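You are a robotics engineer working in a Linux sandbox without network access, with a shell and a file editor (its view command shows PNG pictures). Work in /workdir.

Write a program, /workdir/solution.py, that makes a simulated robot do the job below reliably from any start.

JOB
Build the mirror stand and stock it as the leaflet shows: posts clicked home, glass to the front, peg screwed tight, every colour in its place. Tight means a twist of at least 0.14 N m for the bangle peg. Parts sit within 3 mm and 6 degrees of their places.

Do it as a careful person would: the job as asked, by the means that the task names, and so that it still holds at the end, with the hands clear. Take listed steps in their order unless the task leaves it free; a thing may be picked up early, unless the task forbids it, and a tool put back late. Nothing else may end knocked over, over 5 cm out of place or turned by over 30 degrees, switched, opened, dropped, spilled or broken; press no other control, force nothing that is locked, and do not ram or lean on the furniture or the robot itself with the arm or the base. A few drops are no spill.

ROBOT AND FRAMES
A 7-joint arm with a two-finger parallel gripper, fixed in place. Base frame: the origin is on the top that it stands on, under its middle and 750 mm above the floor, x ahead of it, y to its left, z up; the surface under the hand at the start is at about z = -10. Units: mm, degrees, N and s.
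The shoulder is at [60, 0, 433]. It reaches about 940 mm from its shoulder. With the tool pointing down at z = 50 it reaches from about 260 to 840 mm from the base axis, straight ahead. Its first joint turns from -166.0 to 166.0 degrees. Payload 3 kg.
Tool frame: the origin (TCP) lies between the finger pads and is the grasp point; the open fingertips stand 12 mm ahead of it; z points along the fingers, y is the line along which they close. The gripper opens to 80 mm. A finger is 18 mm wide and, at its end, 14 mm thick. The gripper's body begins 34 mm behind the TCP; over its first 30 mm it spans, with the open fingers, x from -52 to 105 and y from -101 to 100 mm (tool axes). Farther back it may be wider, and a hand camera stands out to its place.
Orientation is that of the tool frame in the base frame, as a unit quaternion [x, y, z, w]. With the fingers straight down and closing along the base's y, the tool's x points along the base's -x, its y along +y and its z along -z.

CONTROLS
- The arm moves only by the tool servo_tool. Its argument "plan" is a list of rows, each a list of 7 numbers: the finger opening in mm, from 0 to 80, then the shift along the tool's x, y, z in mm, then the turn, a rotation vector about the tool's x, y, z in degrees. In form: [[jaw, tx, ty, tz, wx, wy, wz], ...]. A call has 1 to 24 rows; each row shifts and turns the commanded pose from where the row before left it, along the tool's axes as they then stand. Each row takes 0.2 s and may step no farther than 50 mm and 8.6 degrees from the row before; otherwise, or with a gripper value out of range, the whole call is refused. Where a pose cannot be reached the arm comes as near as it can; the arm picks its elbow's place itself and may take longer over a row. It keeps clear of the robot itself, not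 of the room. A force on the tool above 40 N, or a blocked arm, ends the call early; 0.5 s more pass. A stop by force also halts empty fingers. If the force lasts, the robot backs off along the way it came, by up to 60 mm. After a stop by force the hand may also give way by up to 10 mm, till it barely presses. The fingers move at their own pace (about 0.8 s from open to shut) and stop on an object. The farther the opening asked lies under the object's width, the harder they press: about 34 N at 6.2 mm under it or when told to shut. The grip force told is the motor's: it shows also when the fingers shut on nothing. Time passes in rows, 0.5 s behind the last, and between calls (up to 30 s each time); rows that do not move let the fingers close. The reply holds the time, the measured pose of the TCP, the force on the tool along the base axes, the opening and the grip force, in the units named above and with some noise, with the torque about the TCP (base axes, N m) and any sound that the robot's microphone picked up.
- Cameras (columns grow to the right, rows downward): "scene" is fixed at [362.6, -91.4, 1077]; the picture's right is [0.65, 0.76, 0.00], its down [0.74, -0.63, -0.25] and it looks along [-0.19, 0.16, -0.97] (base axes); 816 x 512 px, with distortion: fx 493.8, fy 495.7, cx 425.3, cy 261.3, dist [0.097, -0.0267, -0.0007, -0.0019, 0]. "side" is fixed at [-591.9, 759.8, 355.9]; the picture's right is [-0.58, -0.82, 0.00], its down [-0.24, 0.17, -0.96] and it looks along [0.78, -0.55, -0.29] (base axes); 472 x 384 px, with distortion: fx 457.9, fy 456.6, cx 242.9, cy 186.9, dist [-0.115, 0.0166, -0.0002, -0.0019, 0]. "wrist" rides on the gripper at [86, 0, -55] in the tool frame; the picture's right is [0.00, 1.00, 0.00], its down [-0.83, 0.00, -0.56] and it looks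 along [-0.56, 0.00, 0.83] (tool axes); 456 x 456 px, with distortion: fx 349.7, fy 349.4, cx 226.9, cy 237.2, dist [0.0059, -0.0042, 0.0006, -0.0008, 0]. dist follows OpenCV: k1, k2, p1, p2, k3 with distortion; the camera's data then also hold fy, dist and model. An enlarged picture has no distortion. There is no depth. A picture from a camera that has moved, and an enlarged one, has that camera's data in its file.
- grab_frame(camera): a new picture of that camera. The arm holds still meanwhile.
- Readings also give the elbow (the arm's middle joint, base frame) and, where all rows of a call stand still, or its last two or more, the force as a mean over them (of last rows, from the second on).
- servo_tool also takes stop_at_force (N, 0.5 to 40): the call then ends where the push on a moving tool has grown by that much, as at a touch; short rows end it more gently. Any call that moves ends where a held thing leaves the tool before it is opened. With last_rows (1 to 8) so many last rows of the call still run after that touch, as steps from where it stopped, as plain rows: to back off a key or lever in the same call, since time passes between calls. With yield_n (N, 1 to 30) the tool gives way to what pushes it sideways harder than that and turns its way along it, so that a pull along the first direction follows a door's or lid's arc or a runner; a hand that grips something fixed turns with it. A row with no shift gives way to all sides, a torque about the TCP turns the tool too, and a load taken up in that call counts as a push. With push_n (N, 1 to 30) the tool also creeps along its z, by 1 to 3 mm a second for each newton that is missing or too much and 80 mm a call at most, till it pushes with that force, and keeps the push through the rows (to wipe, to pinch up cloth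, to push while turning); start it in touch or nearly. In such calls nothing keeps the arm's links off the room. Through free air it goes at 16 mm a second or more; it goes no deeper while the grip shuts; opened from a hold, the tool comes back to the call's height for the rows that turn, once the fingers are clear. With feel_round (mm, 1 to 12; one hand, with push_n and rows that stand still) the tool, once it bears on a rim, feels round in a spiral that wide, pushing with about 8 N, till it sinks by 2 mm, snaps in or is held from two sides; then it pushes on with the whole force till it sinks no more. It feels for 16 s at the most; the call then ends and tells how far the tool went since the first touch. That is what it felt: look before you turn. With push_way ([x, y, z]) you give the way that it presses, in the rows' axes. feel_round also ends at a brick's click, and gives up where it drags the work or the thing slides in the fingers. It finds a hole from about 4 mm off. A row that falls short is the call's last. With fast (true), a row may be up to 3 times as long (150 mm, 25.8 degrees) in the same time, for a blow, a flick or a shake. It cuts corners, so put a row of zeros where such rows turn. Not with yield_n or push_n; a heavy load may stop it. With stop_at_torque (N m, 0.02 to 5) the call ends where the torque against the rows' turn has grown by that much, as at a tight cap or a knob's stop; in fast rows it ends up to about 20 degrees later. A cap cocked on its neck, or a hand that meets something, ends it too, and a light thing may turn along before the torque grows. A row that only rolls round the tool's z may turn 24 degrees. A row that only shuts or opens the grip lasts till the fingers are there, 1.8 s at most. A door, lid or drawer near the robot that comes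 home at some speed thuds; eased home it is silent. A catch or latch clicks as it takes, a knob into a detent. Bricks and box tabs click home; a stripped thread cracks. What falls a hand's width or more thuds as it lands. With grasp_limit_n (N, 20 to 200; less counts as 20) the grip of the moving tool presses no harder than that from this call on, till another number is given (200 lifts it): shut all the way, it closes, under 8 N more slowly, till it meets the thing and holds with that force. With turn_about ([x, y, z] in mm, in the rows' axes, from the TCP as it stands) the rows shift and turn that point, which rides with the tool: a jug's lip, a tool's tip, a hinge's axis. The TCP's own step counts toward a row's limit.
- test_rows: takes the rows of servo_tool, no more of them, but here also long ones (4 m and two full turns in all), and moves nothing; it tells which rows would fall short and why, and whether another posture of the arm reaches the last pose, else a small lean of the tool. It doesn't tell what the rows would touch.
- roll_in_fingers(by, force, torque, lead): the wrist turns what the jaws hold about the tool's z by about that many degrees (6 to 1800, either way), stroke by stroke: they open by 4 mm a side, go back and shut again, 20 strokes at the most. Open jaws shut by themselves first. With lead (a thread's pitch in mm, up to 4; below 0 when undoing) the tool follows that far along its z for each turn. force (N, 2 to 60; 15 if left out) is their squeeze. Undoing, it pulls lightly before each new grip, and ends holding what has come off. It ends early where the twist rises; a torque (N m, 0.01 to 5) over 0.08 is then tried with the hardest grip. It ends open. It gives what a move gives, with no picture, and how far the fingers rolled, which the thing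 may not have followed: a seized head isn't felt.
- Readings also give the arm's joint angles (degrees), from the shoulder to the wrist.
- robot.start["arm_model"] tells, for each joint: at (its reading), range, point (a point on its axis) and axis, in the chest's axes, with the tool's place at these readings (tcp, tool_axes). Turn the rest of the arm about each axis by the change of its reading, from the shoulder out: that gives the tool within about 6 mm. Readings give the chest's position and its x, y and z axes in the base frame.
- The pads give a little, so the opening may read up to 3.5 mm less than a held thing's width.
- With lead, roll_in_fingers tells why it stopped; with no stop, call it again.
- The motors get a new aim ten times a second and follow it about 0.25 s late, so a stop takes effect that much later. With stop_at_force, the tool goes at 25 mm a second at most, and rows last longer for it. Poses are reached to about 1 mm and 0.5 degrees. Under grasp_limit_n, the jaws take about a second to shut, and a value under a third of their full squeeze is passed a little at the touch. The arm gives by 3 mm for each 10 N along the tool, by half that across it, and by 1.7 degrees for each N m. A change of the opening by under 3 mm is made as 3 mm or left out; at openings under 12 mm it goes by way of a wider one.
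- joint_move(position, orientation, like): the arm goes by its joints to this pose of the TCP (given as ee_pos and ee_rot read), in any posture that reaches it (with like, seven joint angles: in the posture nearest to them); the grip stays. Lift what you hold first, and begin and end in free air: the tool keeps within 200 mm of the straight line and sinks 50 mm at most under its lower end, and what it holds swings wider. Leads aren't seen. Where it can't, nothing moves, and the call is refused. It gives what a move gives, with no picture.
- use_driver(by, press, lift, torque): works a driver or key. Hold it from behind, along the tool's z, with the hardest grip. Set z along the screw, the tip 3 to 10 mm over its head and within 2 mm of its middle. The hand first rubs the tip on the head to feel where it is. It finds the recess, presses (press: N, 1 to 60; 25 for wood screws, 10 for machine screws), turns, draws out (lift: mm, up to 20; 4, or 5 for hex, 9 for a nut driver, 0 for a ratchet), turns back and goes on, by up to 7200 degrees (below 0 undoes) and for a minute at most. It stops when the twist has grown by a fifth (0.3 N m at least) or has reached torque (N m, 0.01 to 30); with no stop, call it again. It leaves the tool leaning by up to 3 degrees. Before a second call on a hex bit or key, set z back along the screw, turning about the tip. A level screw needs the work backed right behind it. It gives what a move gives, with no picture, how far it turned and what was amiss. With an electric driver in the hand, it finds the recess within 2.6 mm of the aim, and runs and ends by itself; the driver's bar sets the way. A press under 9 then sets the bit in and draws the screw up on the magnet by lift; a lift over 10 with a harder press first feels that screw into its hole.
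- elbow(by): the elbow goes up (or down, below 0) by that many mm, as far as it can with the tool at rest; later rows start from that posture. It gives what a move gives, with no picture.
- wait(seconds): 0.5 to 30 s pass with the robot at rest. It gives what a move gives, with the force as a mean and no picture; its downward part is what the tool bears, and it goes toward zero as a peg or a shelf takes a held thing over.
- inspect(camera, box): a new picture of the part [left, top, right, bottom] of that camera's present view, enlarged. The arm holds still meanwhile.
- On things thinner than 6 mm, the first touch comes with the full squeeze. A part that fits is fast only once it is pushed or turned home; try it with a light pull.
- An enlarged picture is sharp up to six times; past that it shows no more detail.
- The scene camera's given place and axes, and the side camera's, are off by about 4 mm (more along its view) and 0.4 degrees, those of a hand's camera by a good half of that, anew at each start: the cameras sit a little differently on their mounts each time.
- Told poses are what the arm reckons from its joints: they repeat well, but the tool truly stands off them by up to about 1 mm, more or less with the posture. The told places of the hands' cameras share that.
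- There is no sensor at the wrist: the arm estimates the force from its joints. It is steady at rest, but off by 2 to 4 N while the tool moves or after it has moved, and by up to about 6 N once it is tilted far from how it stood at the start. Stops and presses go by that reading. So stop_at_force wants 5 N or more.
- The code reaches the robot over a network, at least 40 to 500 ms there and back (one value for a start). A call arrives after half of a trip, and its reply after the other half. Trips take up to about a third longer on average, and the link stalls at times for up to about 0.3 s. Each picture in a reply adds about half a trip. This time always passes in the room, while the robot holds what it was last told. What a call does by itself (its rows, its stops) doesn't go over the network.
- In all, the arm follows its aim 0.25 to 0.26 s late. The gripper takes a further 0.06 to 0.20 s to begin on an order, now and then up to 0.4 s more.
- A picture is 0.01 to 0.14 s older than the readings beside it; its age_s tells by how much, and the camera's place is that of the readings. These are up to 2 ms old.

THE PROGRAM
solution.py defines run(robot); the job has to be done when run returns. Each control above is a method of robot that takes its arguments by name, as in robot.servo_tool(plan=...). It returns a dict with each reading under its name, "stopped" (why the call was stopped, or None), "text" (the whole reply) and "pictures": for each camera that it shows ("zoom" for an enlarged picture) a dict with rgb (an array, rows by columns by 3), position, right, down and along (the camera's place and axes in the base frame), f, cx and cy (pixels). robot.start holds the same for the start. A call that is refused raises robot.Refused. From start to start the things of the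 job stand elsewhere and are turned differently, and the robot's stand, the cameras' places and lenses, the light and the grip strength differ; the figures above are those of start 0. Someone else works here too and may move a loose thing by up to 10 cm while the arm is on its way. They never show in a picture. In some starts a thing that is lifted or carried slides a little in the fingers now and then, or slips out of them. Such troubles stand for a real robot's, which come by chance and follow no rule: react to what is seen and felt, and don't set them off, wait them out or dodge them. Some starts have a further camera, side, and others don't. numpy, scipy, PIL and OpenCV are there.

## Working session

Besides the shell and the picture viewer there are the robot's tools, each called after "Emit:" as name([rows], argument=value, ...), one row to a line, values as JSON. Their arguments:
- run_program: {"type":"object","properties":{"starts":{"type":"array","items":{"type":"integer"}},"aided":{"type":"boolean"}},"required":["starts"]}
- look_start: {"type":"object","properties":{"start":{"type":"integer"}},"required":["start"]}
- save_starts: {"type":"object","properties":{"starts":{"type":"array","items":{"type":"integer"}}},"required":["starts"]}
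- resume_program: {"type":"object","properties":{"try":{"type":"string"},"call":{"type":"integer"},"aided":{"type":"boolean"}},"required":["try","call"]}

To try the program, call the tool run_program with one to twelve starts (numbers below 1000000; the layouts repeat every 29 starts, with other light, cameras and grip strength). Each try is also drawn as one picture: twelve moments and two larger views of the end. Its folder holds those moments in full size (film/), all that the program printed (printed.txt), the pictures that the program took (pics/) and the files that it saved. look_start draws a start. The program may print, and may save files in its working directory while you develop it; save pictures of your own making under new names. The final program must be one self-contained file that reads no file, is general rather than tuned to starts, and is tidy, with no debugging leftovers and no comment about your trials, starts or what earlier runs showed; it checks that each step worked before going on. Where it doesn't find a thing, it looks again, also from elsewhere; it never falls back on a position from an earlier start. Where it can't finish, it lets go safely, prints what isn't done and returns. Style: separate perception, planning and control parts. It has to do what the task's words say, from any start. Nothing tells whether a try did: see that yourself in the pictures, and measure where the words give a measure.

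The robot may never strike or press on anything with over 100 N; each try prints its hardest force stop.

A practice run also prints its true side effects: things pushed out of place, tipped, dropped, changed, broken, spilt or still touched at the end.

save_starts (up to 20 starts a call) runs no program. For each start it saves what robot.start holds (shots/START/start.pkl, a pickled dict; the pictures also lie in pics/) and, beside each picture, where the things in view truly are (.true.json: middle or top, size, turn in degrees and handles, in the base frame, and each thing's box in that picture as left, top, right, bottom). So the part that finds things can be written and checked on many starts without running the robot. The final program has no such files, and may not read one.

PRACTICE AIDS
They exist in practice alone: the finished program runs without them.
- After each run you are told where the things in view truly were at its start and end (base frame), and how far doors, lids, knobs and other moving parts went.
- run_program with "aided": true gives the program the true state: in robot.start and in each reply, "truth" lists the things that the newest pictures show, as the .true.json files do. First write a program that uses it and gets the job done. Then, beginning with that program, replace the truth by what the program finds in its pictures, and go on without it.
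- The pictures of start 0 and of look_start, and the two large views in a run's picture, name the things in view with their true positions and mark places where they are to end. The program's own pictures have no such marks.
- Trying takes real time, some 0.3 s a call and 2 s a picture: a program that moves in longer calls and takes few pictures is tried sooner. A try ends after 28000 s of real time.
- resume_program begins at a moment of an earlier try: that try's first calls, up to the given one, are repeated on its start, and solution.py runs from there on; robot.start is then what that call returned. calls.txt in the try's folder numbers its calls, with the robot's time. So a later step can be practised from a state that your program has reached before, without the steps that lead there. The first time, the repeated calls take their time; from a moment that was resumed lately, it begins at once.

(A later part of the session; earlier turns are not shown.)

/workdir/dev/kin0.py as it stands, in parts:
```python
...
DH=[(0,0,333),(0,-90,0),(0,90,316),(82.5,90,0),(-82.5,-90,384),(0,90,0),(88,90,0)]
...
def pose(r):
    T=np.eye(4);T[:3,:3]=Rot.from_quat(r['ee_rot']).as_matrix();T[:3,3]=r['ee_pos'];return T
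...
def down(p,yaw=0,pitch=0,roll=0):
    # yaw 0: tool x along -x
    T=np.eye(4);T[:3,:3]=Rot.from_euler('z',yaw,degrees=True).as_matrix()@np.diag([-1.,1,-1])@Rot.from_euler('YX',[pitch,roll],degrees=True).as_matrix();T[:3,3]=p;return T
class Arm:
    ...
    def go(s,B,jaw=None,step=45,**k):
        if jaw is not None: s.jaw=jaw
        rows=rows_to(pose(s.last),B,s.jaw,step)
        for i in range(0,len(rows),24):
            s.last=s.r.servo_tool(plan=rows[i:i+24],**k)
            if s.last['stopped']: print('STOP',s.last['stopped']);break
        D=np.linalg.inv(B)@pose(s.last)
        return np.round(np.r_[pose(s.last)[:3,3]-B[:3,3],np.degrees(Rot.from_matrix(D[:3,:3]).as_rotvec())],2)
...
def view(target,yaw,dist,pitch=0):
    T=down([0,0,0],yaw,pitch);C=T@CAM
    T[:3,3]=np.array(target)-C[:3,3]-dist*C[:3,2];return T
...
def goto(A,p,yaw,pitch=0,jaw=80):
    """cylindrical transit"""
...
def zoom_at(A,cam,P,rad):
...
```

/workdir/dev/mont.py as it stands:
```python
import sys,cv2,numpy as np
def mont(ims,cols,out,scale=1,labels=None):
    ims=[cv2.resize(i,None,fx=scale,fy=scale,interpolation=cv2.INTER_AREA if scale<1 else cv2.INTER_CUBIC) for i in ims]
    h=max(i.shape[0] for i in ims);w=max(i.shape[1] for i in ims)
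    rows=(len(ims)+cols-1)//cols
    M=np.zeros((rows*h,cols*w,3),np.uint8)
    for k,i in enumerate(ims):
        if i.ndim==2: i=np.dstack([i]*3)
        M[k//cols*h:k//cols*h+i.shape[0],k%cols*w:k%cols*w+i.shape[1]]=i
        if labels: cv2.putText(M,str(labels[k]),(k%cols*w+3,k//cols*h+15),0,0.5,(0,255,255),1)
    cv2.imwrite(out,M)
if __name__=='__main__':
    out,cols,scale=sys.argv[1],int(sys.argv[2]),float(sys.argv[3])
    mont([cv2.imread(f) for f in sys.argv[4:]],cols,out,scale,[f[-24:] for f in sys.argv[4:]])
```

View /workdir/dev/v/a.png

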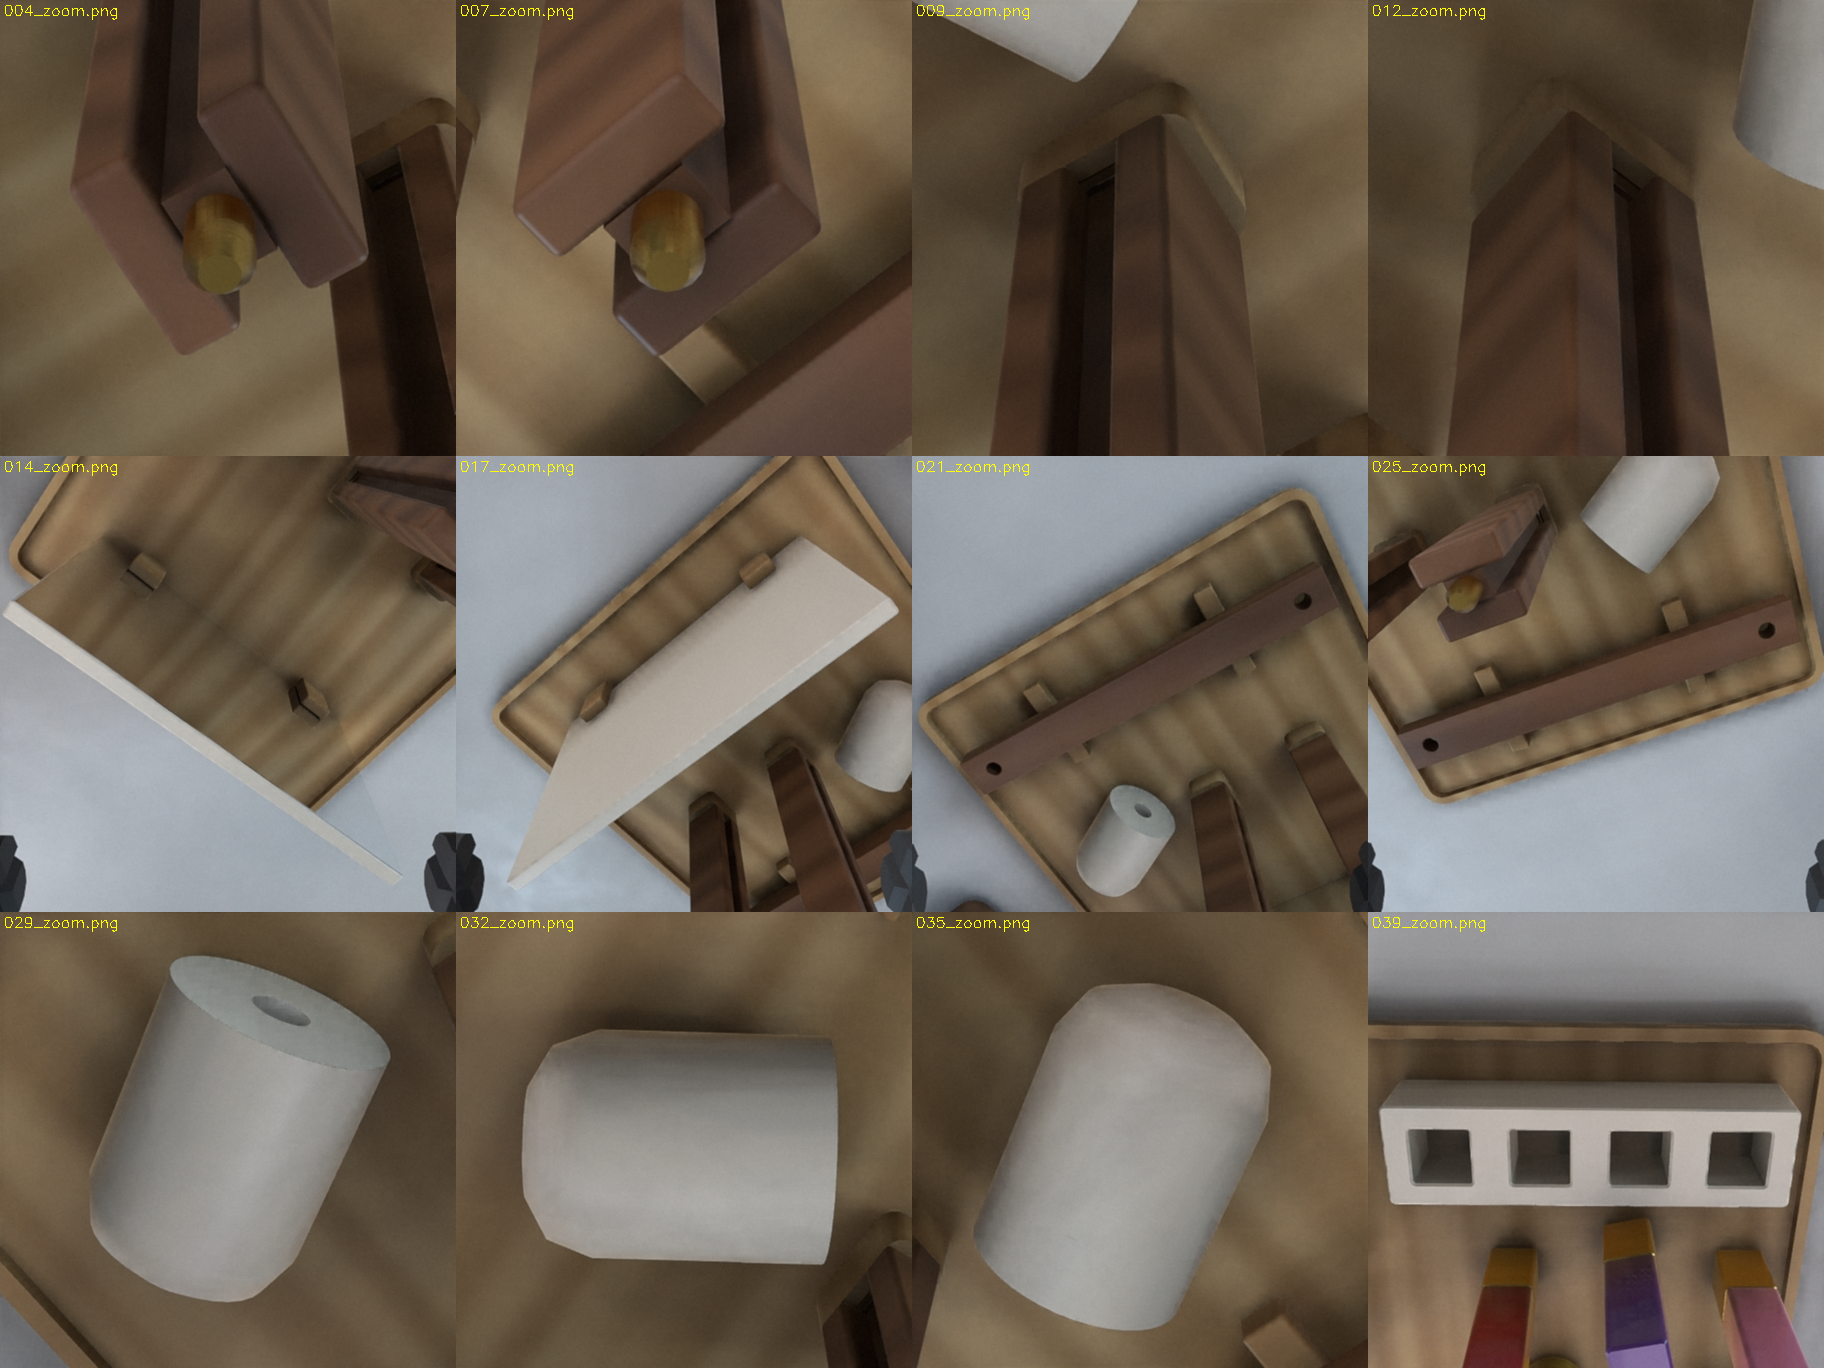

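View /workdir/dev/v/b.png

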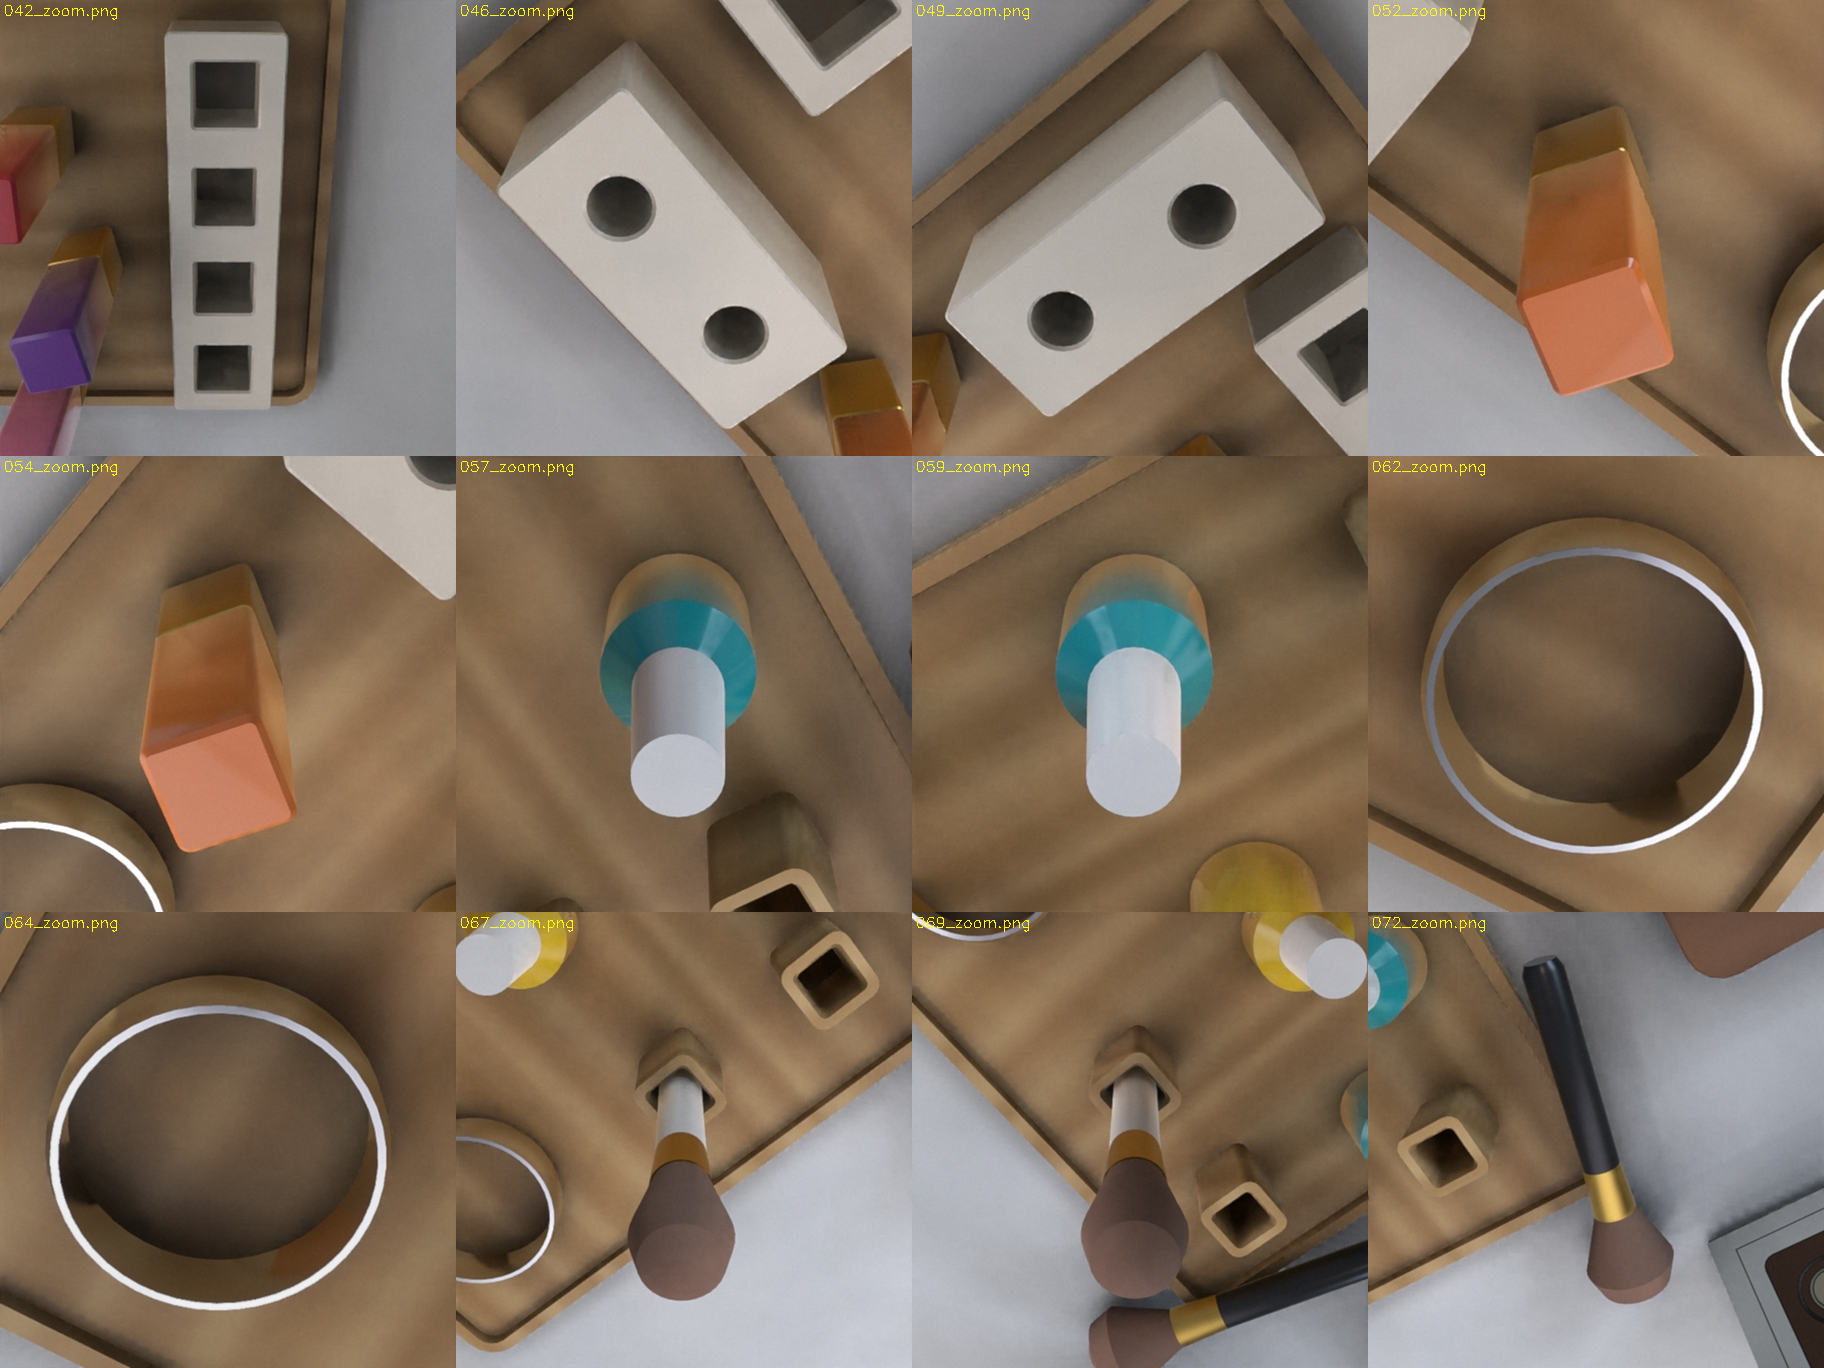

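View /workdir/dev/v/c.png

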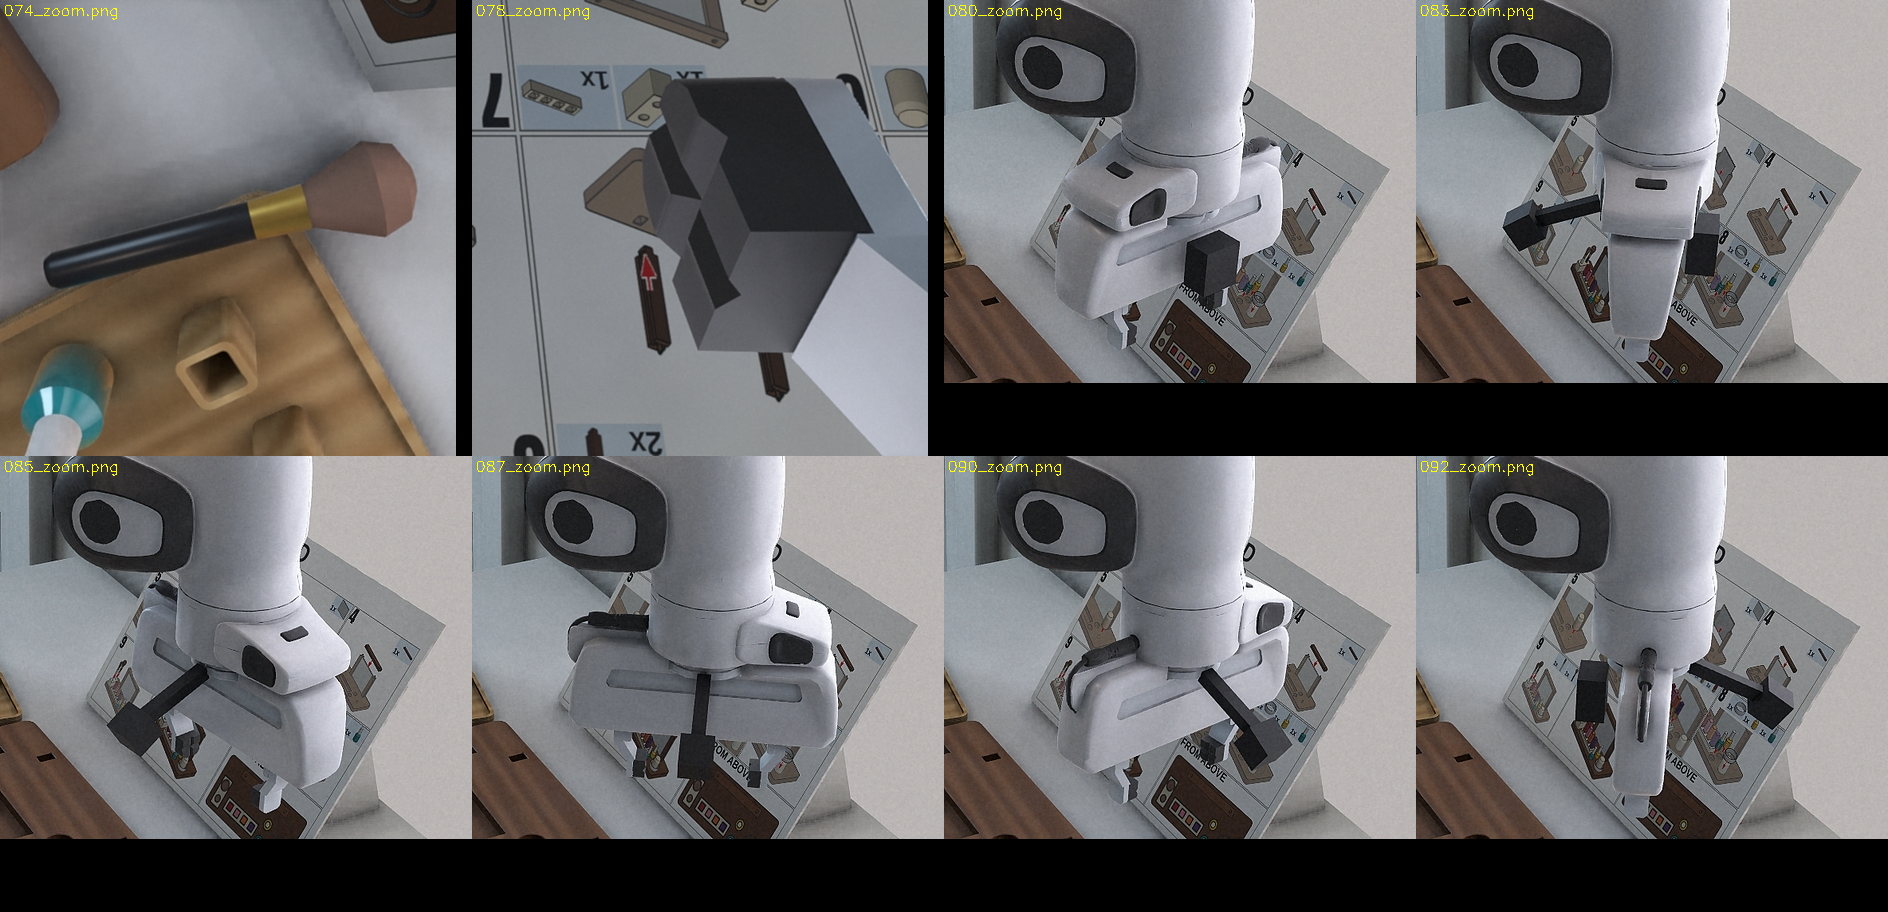

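```bash
cd /workdir/dev
cat > ../solution.py <<'E'
import sys,time,pickle; sys.path.insert(0,'/workdir/dev')
from kin0 import *
def run(robot):
    A=Arm(robot);log=[]
    def Z(tag,*a):
        r=zoom_at(A,*a);log.append((tag,r['pictures']['zoom'],{k:v for k,v in A.last.items() if k!='pictures'}))
    goto(A,[351,-329,330],0)
    c=np.array([305,-15,17.])
    for y,p,d in ((0,0,300),(-60,20,330),(-110,0,330),(60,20,330),(110,0,340),(0,34,330)):
        V=view(c,y,d,p);goto(A,V[:3,3],y,p);Z('board','wrist',c,185)
        if y==0:
            for o in ((0,100,0),(0,-90,0),(55,85,0),(-10,-125,0)): Z('bz','wrist',c+o,70 if o[0]==0 else 25)
    P=pose(A.last)
    for s in (1,-1): Z('finger','wrist',(P@[0,s*42,0,1])[:3],18)
    for n,c in (('trayA',[275,312,5]),('trayB',[285,-355,5])):
        for y,p in ((-40,25),(50,25)):
            V=view(c,y,340,p);goto(A,V[:3,3],y,p);Z(n,'wrist',c,190)
    goto(A,[100,-450,400],-90)
    Z('plate','scene',[0,0,100],260);Z('plate','side',[0,0,100],260)
    Z('leaf','scene',[520,-20,130],300);Z('leaf','side',[520,-20,130],300)
    goto(A,[268,313,300],-10)
    A.go(down([268,313,130],-10),50)
    A.last=robot.servo_tool(plan=[[0,0,0,0,0,0,0]]);A.jaw=0;print(A.last['text'])
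    A.go(down([268,313,300],-10),0)
    P=pose(A.last);Z('held','wrist',(P@[0,0,30,1])[:3],60)
    for y in (0,50):
        goto(A,[100,-450,330],y,jaw=0);P=pose(A.last)
        Z('held','side',(P@[0,0,110,1])[:3],35)
    Z('held','wrist',(P@[0,0,110,1])[:3],30)
    goto(A,[268,313,300],-10,jaw=0)
    A.go(down([268,313,160],-10),0)
    A.go(down([268,313,125],-10),0,step=3,stop_at_force=8);print(A.last['text'])
    pickle.dump(log,open('log.pkl','wb'))
E
```

```text
(no output)
```

Emit:
run_program(starts=[2])

```text
start 2: the program ran to its end; ended at 111 s after 55 calls; force stops 0; side effects: mirror post is still touched; picture: runs/007_start2/film.png
truly, at the start (base frame, mm): mirror middle [367.0, 296.0, 67.0], turned -100.0 degrees; top rail middle [184.0, 327.0, 19.0], turned -100.0 degrees; bangle middle [370.0, -423.0, 13.0], turned -91.0 degrees; lipstick rack middle [195.0, -325.0, 19.0], turned -91.0 degrees; brush holder middle [215.0, -435.0, 28.0], turned -91.0 degrees; red lipstick middle [256.0, -356.0, 41.0], turned -91.0 degrees; pink lipstick middle [258.0, -266.0, 41.0], turned -91.0 degrees; orange lipstick middle [293.0, -435.0, 41.0], turned 150.0 degrees; purple lipstick middle [244.0, -310.0, 41.0], turned -169.0 degrees; teal nail polish middle [327.0, -273.0, 38.0], turned -41.0 degrees; yellow nail polish middle [316.0, -342.0, 38.0], turned -91.0 degrees; black powder brush middle [408.0, -245.0, 17.0], turned 75.0 degrees; white blusher brush middle [382.0, -338.0, 67.0], turned -91.0 degrees; grooved post middle [278.0, 372.0, 79.0], turned -100.0 degrees; grooved post middle [268.0, 313.0, 79.0], turned -100.0 degrees; bangle peg middle [250.0, 259.0, 25.0], turned -66.0 degrees
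truly, at the end (base frame, mm): mirror middle [367.0, 296.0, 67.0], turned -100.0 degrees; top rail middle [184.0, 327.0, 19.0], turned -100.0 degrees; bangle middle [370.0, -423.0, 13.0], turned -91.0 degrees; lipstick rack middle [195.0, -325.0, 19.0], turned -91.0 degrees; brush holder middle [215.0, -435.0, 28.0], turned -91.0 degrees; red lipstick middle [256.0, -356.0, 41.0], turned -91.0 degrees; pink lipstick middle [258.0, -266.0, 41.0], turned -91.0 degrees; orange lipstick middle [293.0, -435.0, 41.0], turned 150.0 degrees; purple lipstick middle [244.0, -310.0, 41.0], turned -169.0 degrees; teal nail polish middle [327.0, -273.0, 38.0], turned -41.0 degrees; yellow nail polish middle [316.0, -342.0, 38.0], turned -91.0 degrees; black powder brush middle [408.0, -245.0, 17.0], turned 75.0 degrees; white blusher brush middle [382.0, -338.0, 67.0], turned -91.0 degrees; grooved post middle [278.0, 372.0, 79.0], turned -100.0 degrees; grooved post middle [268.0, 312.0, 80.0], turned -100.0 degrees; bangle peg middle [254.0, 260.0, 25.0], turned 22.0 degrees
clock: 78.1
ee_pos: [267.2, 313.7, 130.2]
ee_rot: [0.087, 0.996, 0.001, -0.002]
force: [1.0, -1.6, 0.1]
mean force: [0.91, -1.51, 0.18]
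torque: [0.23, 0.13, 0.02]
grip_width: 21.6
grip_force: 34.4
joint angles: [-73.9, -23.9, 143.3, 152.4, 61.5, 16.2, 21.4]
elbow: [55.0, 195.0, 695.0]
joints allow a turn about the tool's z of: [100.0, -240.0]
chest position: [0.0, 0.0, 432.9]
chest axes: [[1.0, 0.0, 0.0], [0.0, 1.0, 0.0], [0.0, 0.0, 1.0]]
STOP stopped in row 12: the force on the tool changed by as much as was asked; the commanded pose now lies on the row's line, as far along as the tool got
clock: 110.7
ee_pos: [267.5, 313.1, 130.2]
ee_rot: [0.09, 0.996, 0.0, -0.003]
force: [0.3, -1.6, 1.2]
torque: [0.31, 0.08, 0.02]
grip_width: 22.1
grip_force: 33.7
joint angles: [-68.1, -26.1, 138.2, 151.9, 65.7, 19.1, 19.0]
elbow: [37.9, 200.9, 690.0]
joints allow a turn about the tool's z of: [100.0, -250.0]
chest position: [0.0, 0.0, 432.9]
chest axes: [[1.0, 0.0, 0.0], [0.0, 1.0, 0.0], [0.0, 0.0, 1.0]]
stopped in row 12: the force on the tool changed by as much as was asked; the commanded pose now lies on the row's line, as far along as the tool got
```

```bash
cd /workdir; cd $(ls -d runs/* | tail -1); pwd; python3 -c "
import pickle,sys;sys.path.insert(0,'/workdir/dev')
from mont import mont
L=pickle.load(open('log.pkl','rb'))
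print([(i,l[0]) for i,l in enumerate(L)])
I=[0,3,4,9,14,15,16,18,24,25,26,27]
mont([L[i][1]['rgb'][...,::-1] for i in I],4,'/workdir/dev/v/a.png',1,I)
I=[20,21,22,23]
mont([L[i][1]['rgb'][...,::-1] for i in I],2,'/workdir/dev/v/b.png',1,I)
"
```

```text
/workdir/runs/007_start2
[(0, 'board'), (1, 'bz'), (2, 'bz'), (3, 'bz'), (4, 'bz'), (5, 'board'), (6, 'board'), (7, 'board'), (8, 'board'), (9, 'board'), (10, 'bz'), (11, 'bz'), (12, 'bz'), (13, 'bz'), (14, 'finger'), (15, 'finger'), (16, 'trayA'), (17, 'trayA'), (18, 'trayB'), (19, 'trayB'), (20, 'plate'), (21, 'plate'), (22, 'leaf'), (23, 'leaf'), (24, 'held'), (25, 'held'), (26, 'held'), (27, 'held')]
```

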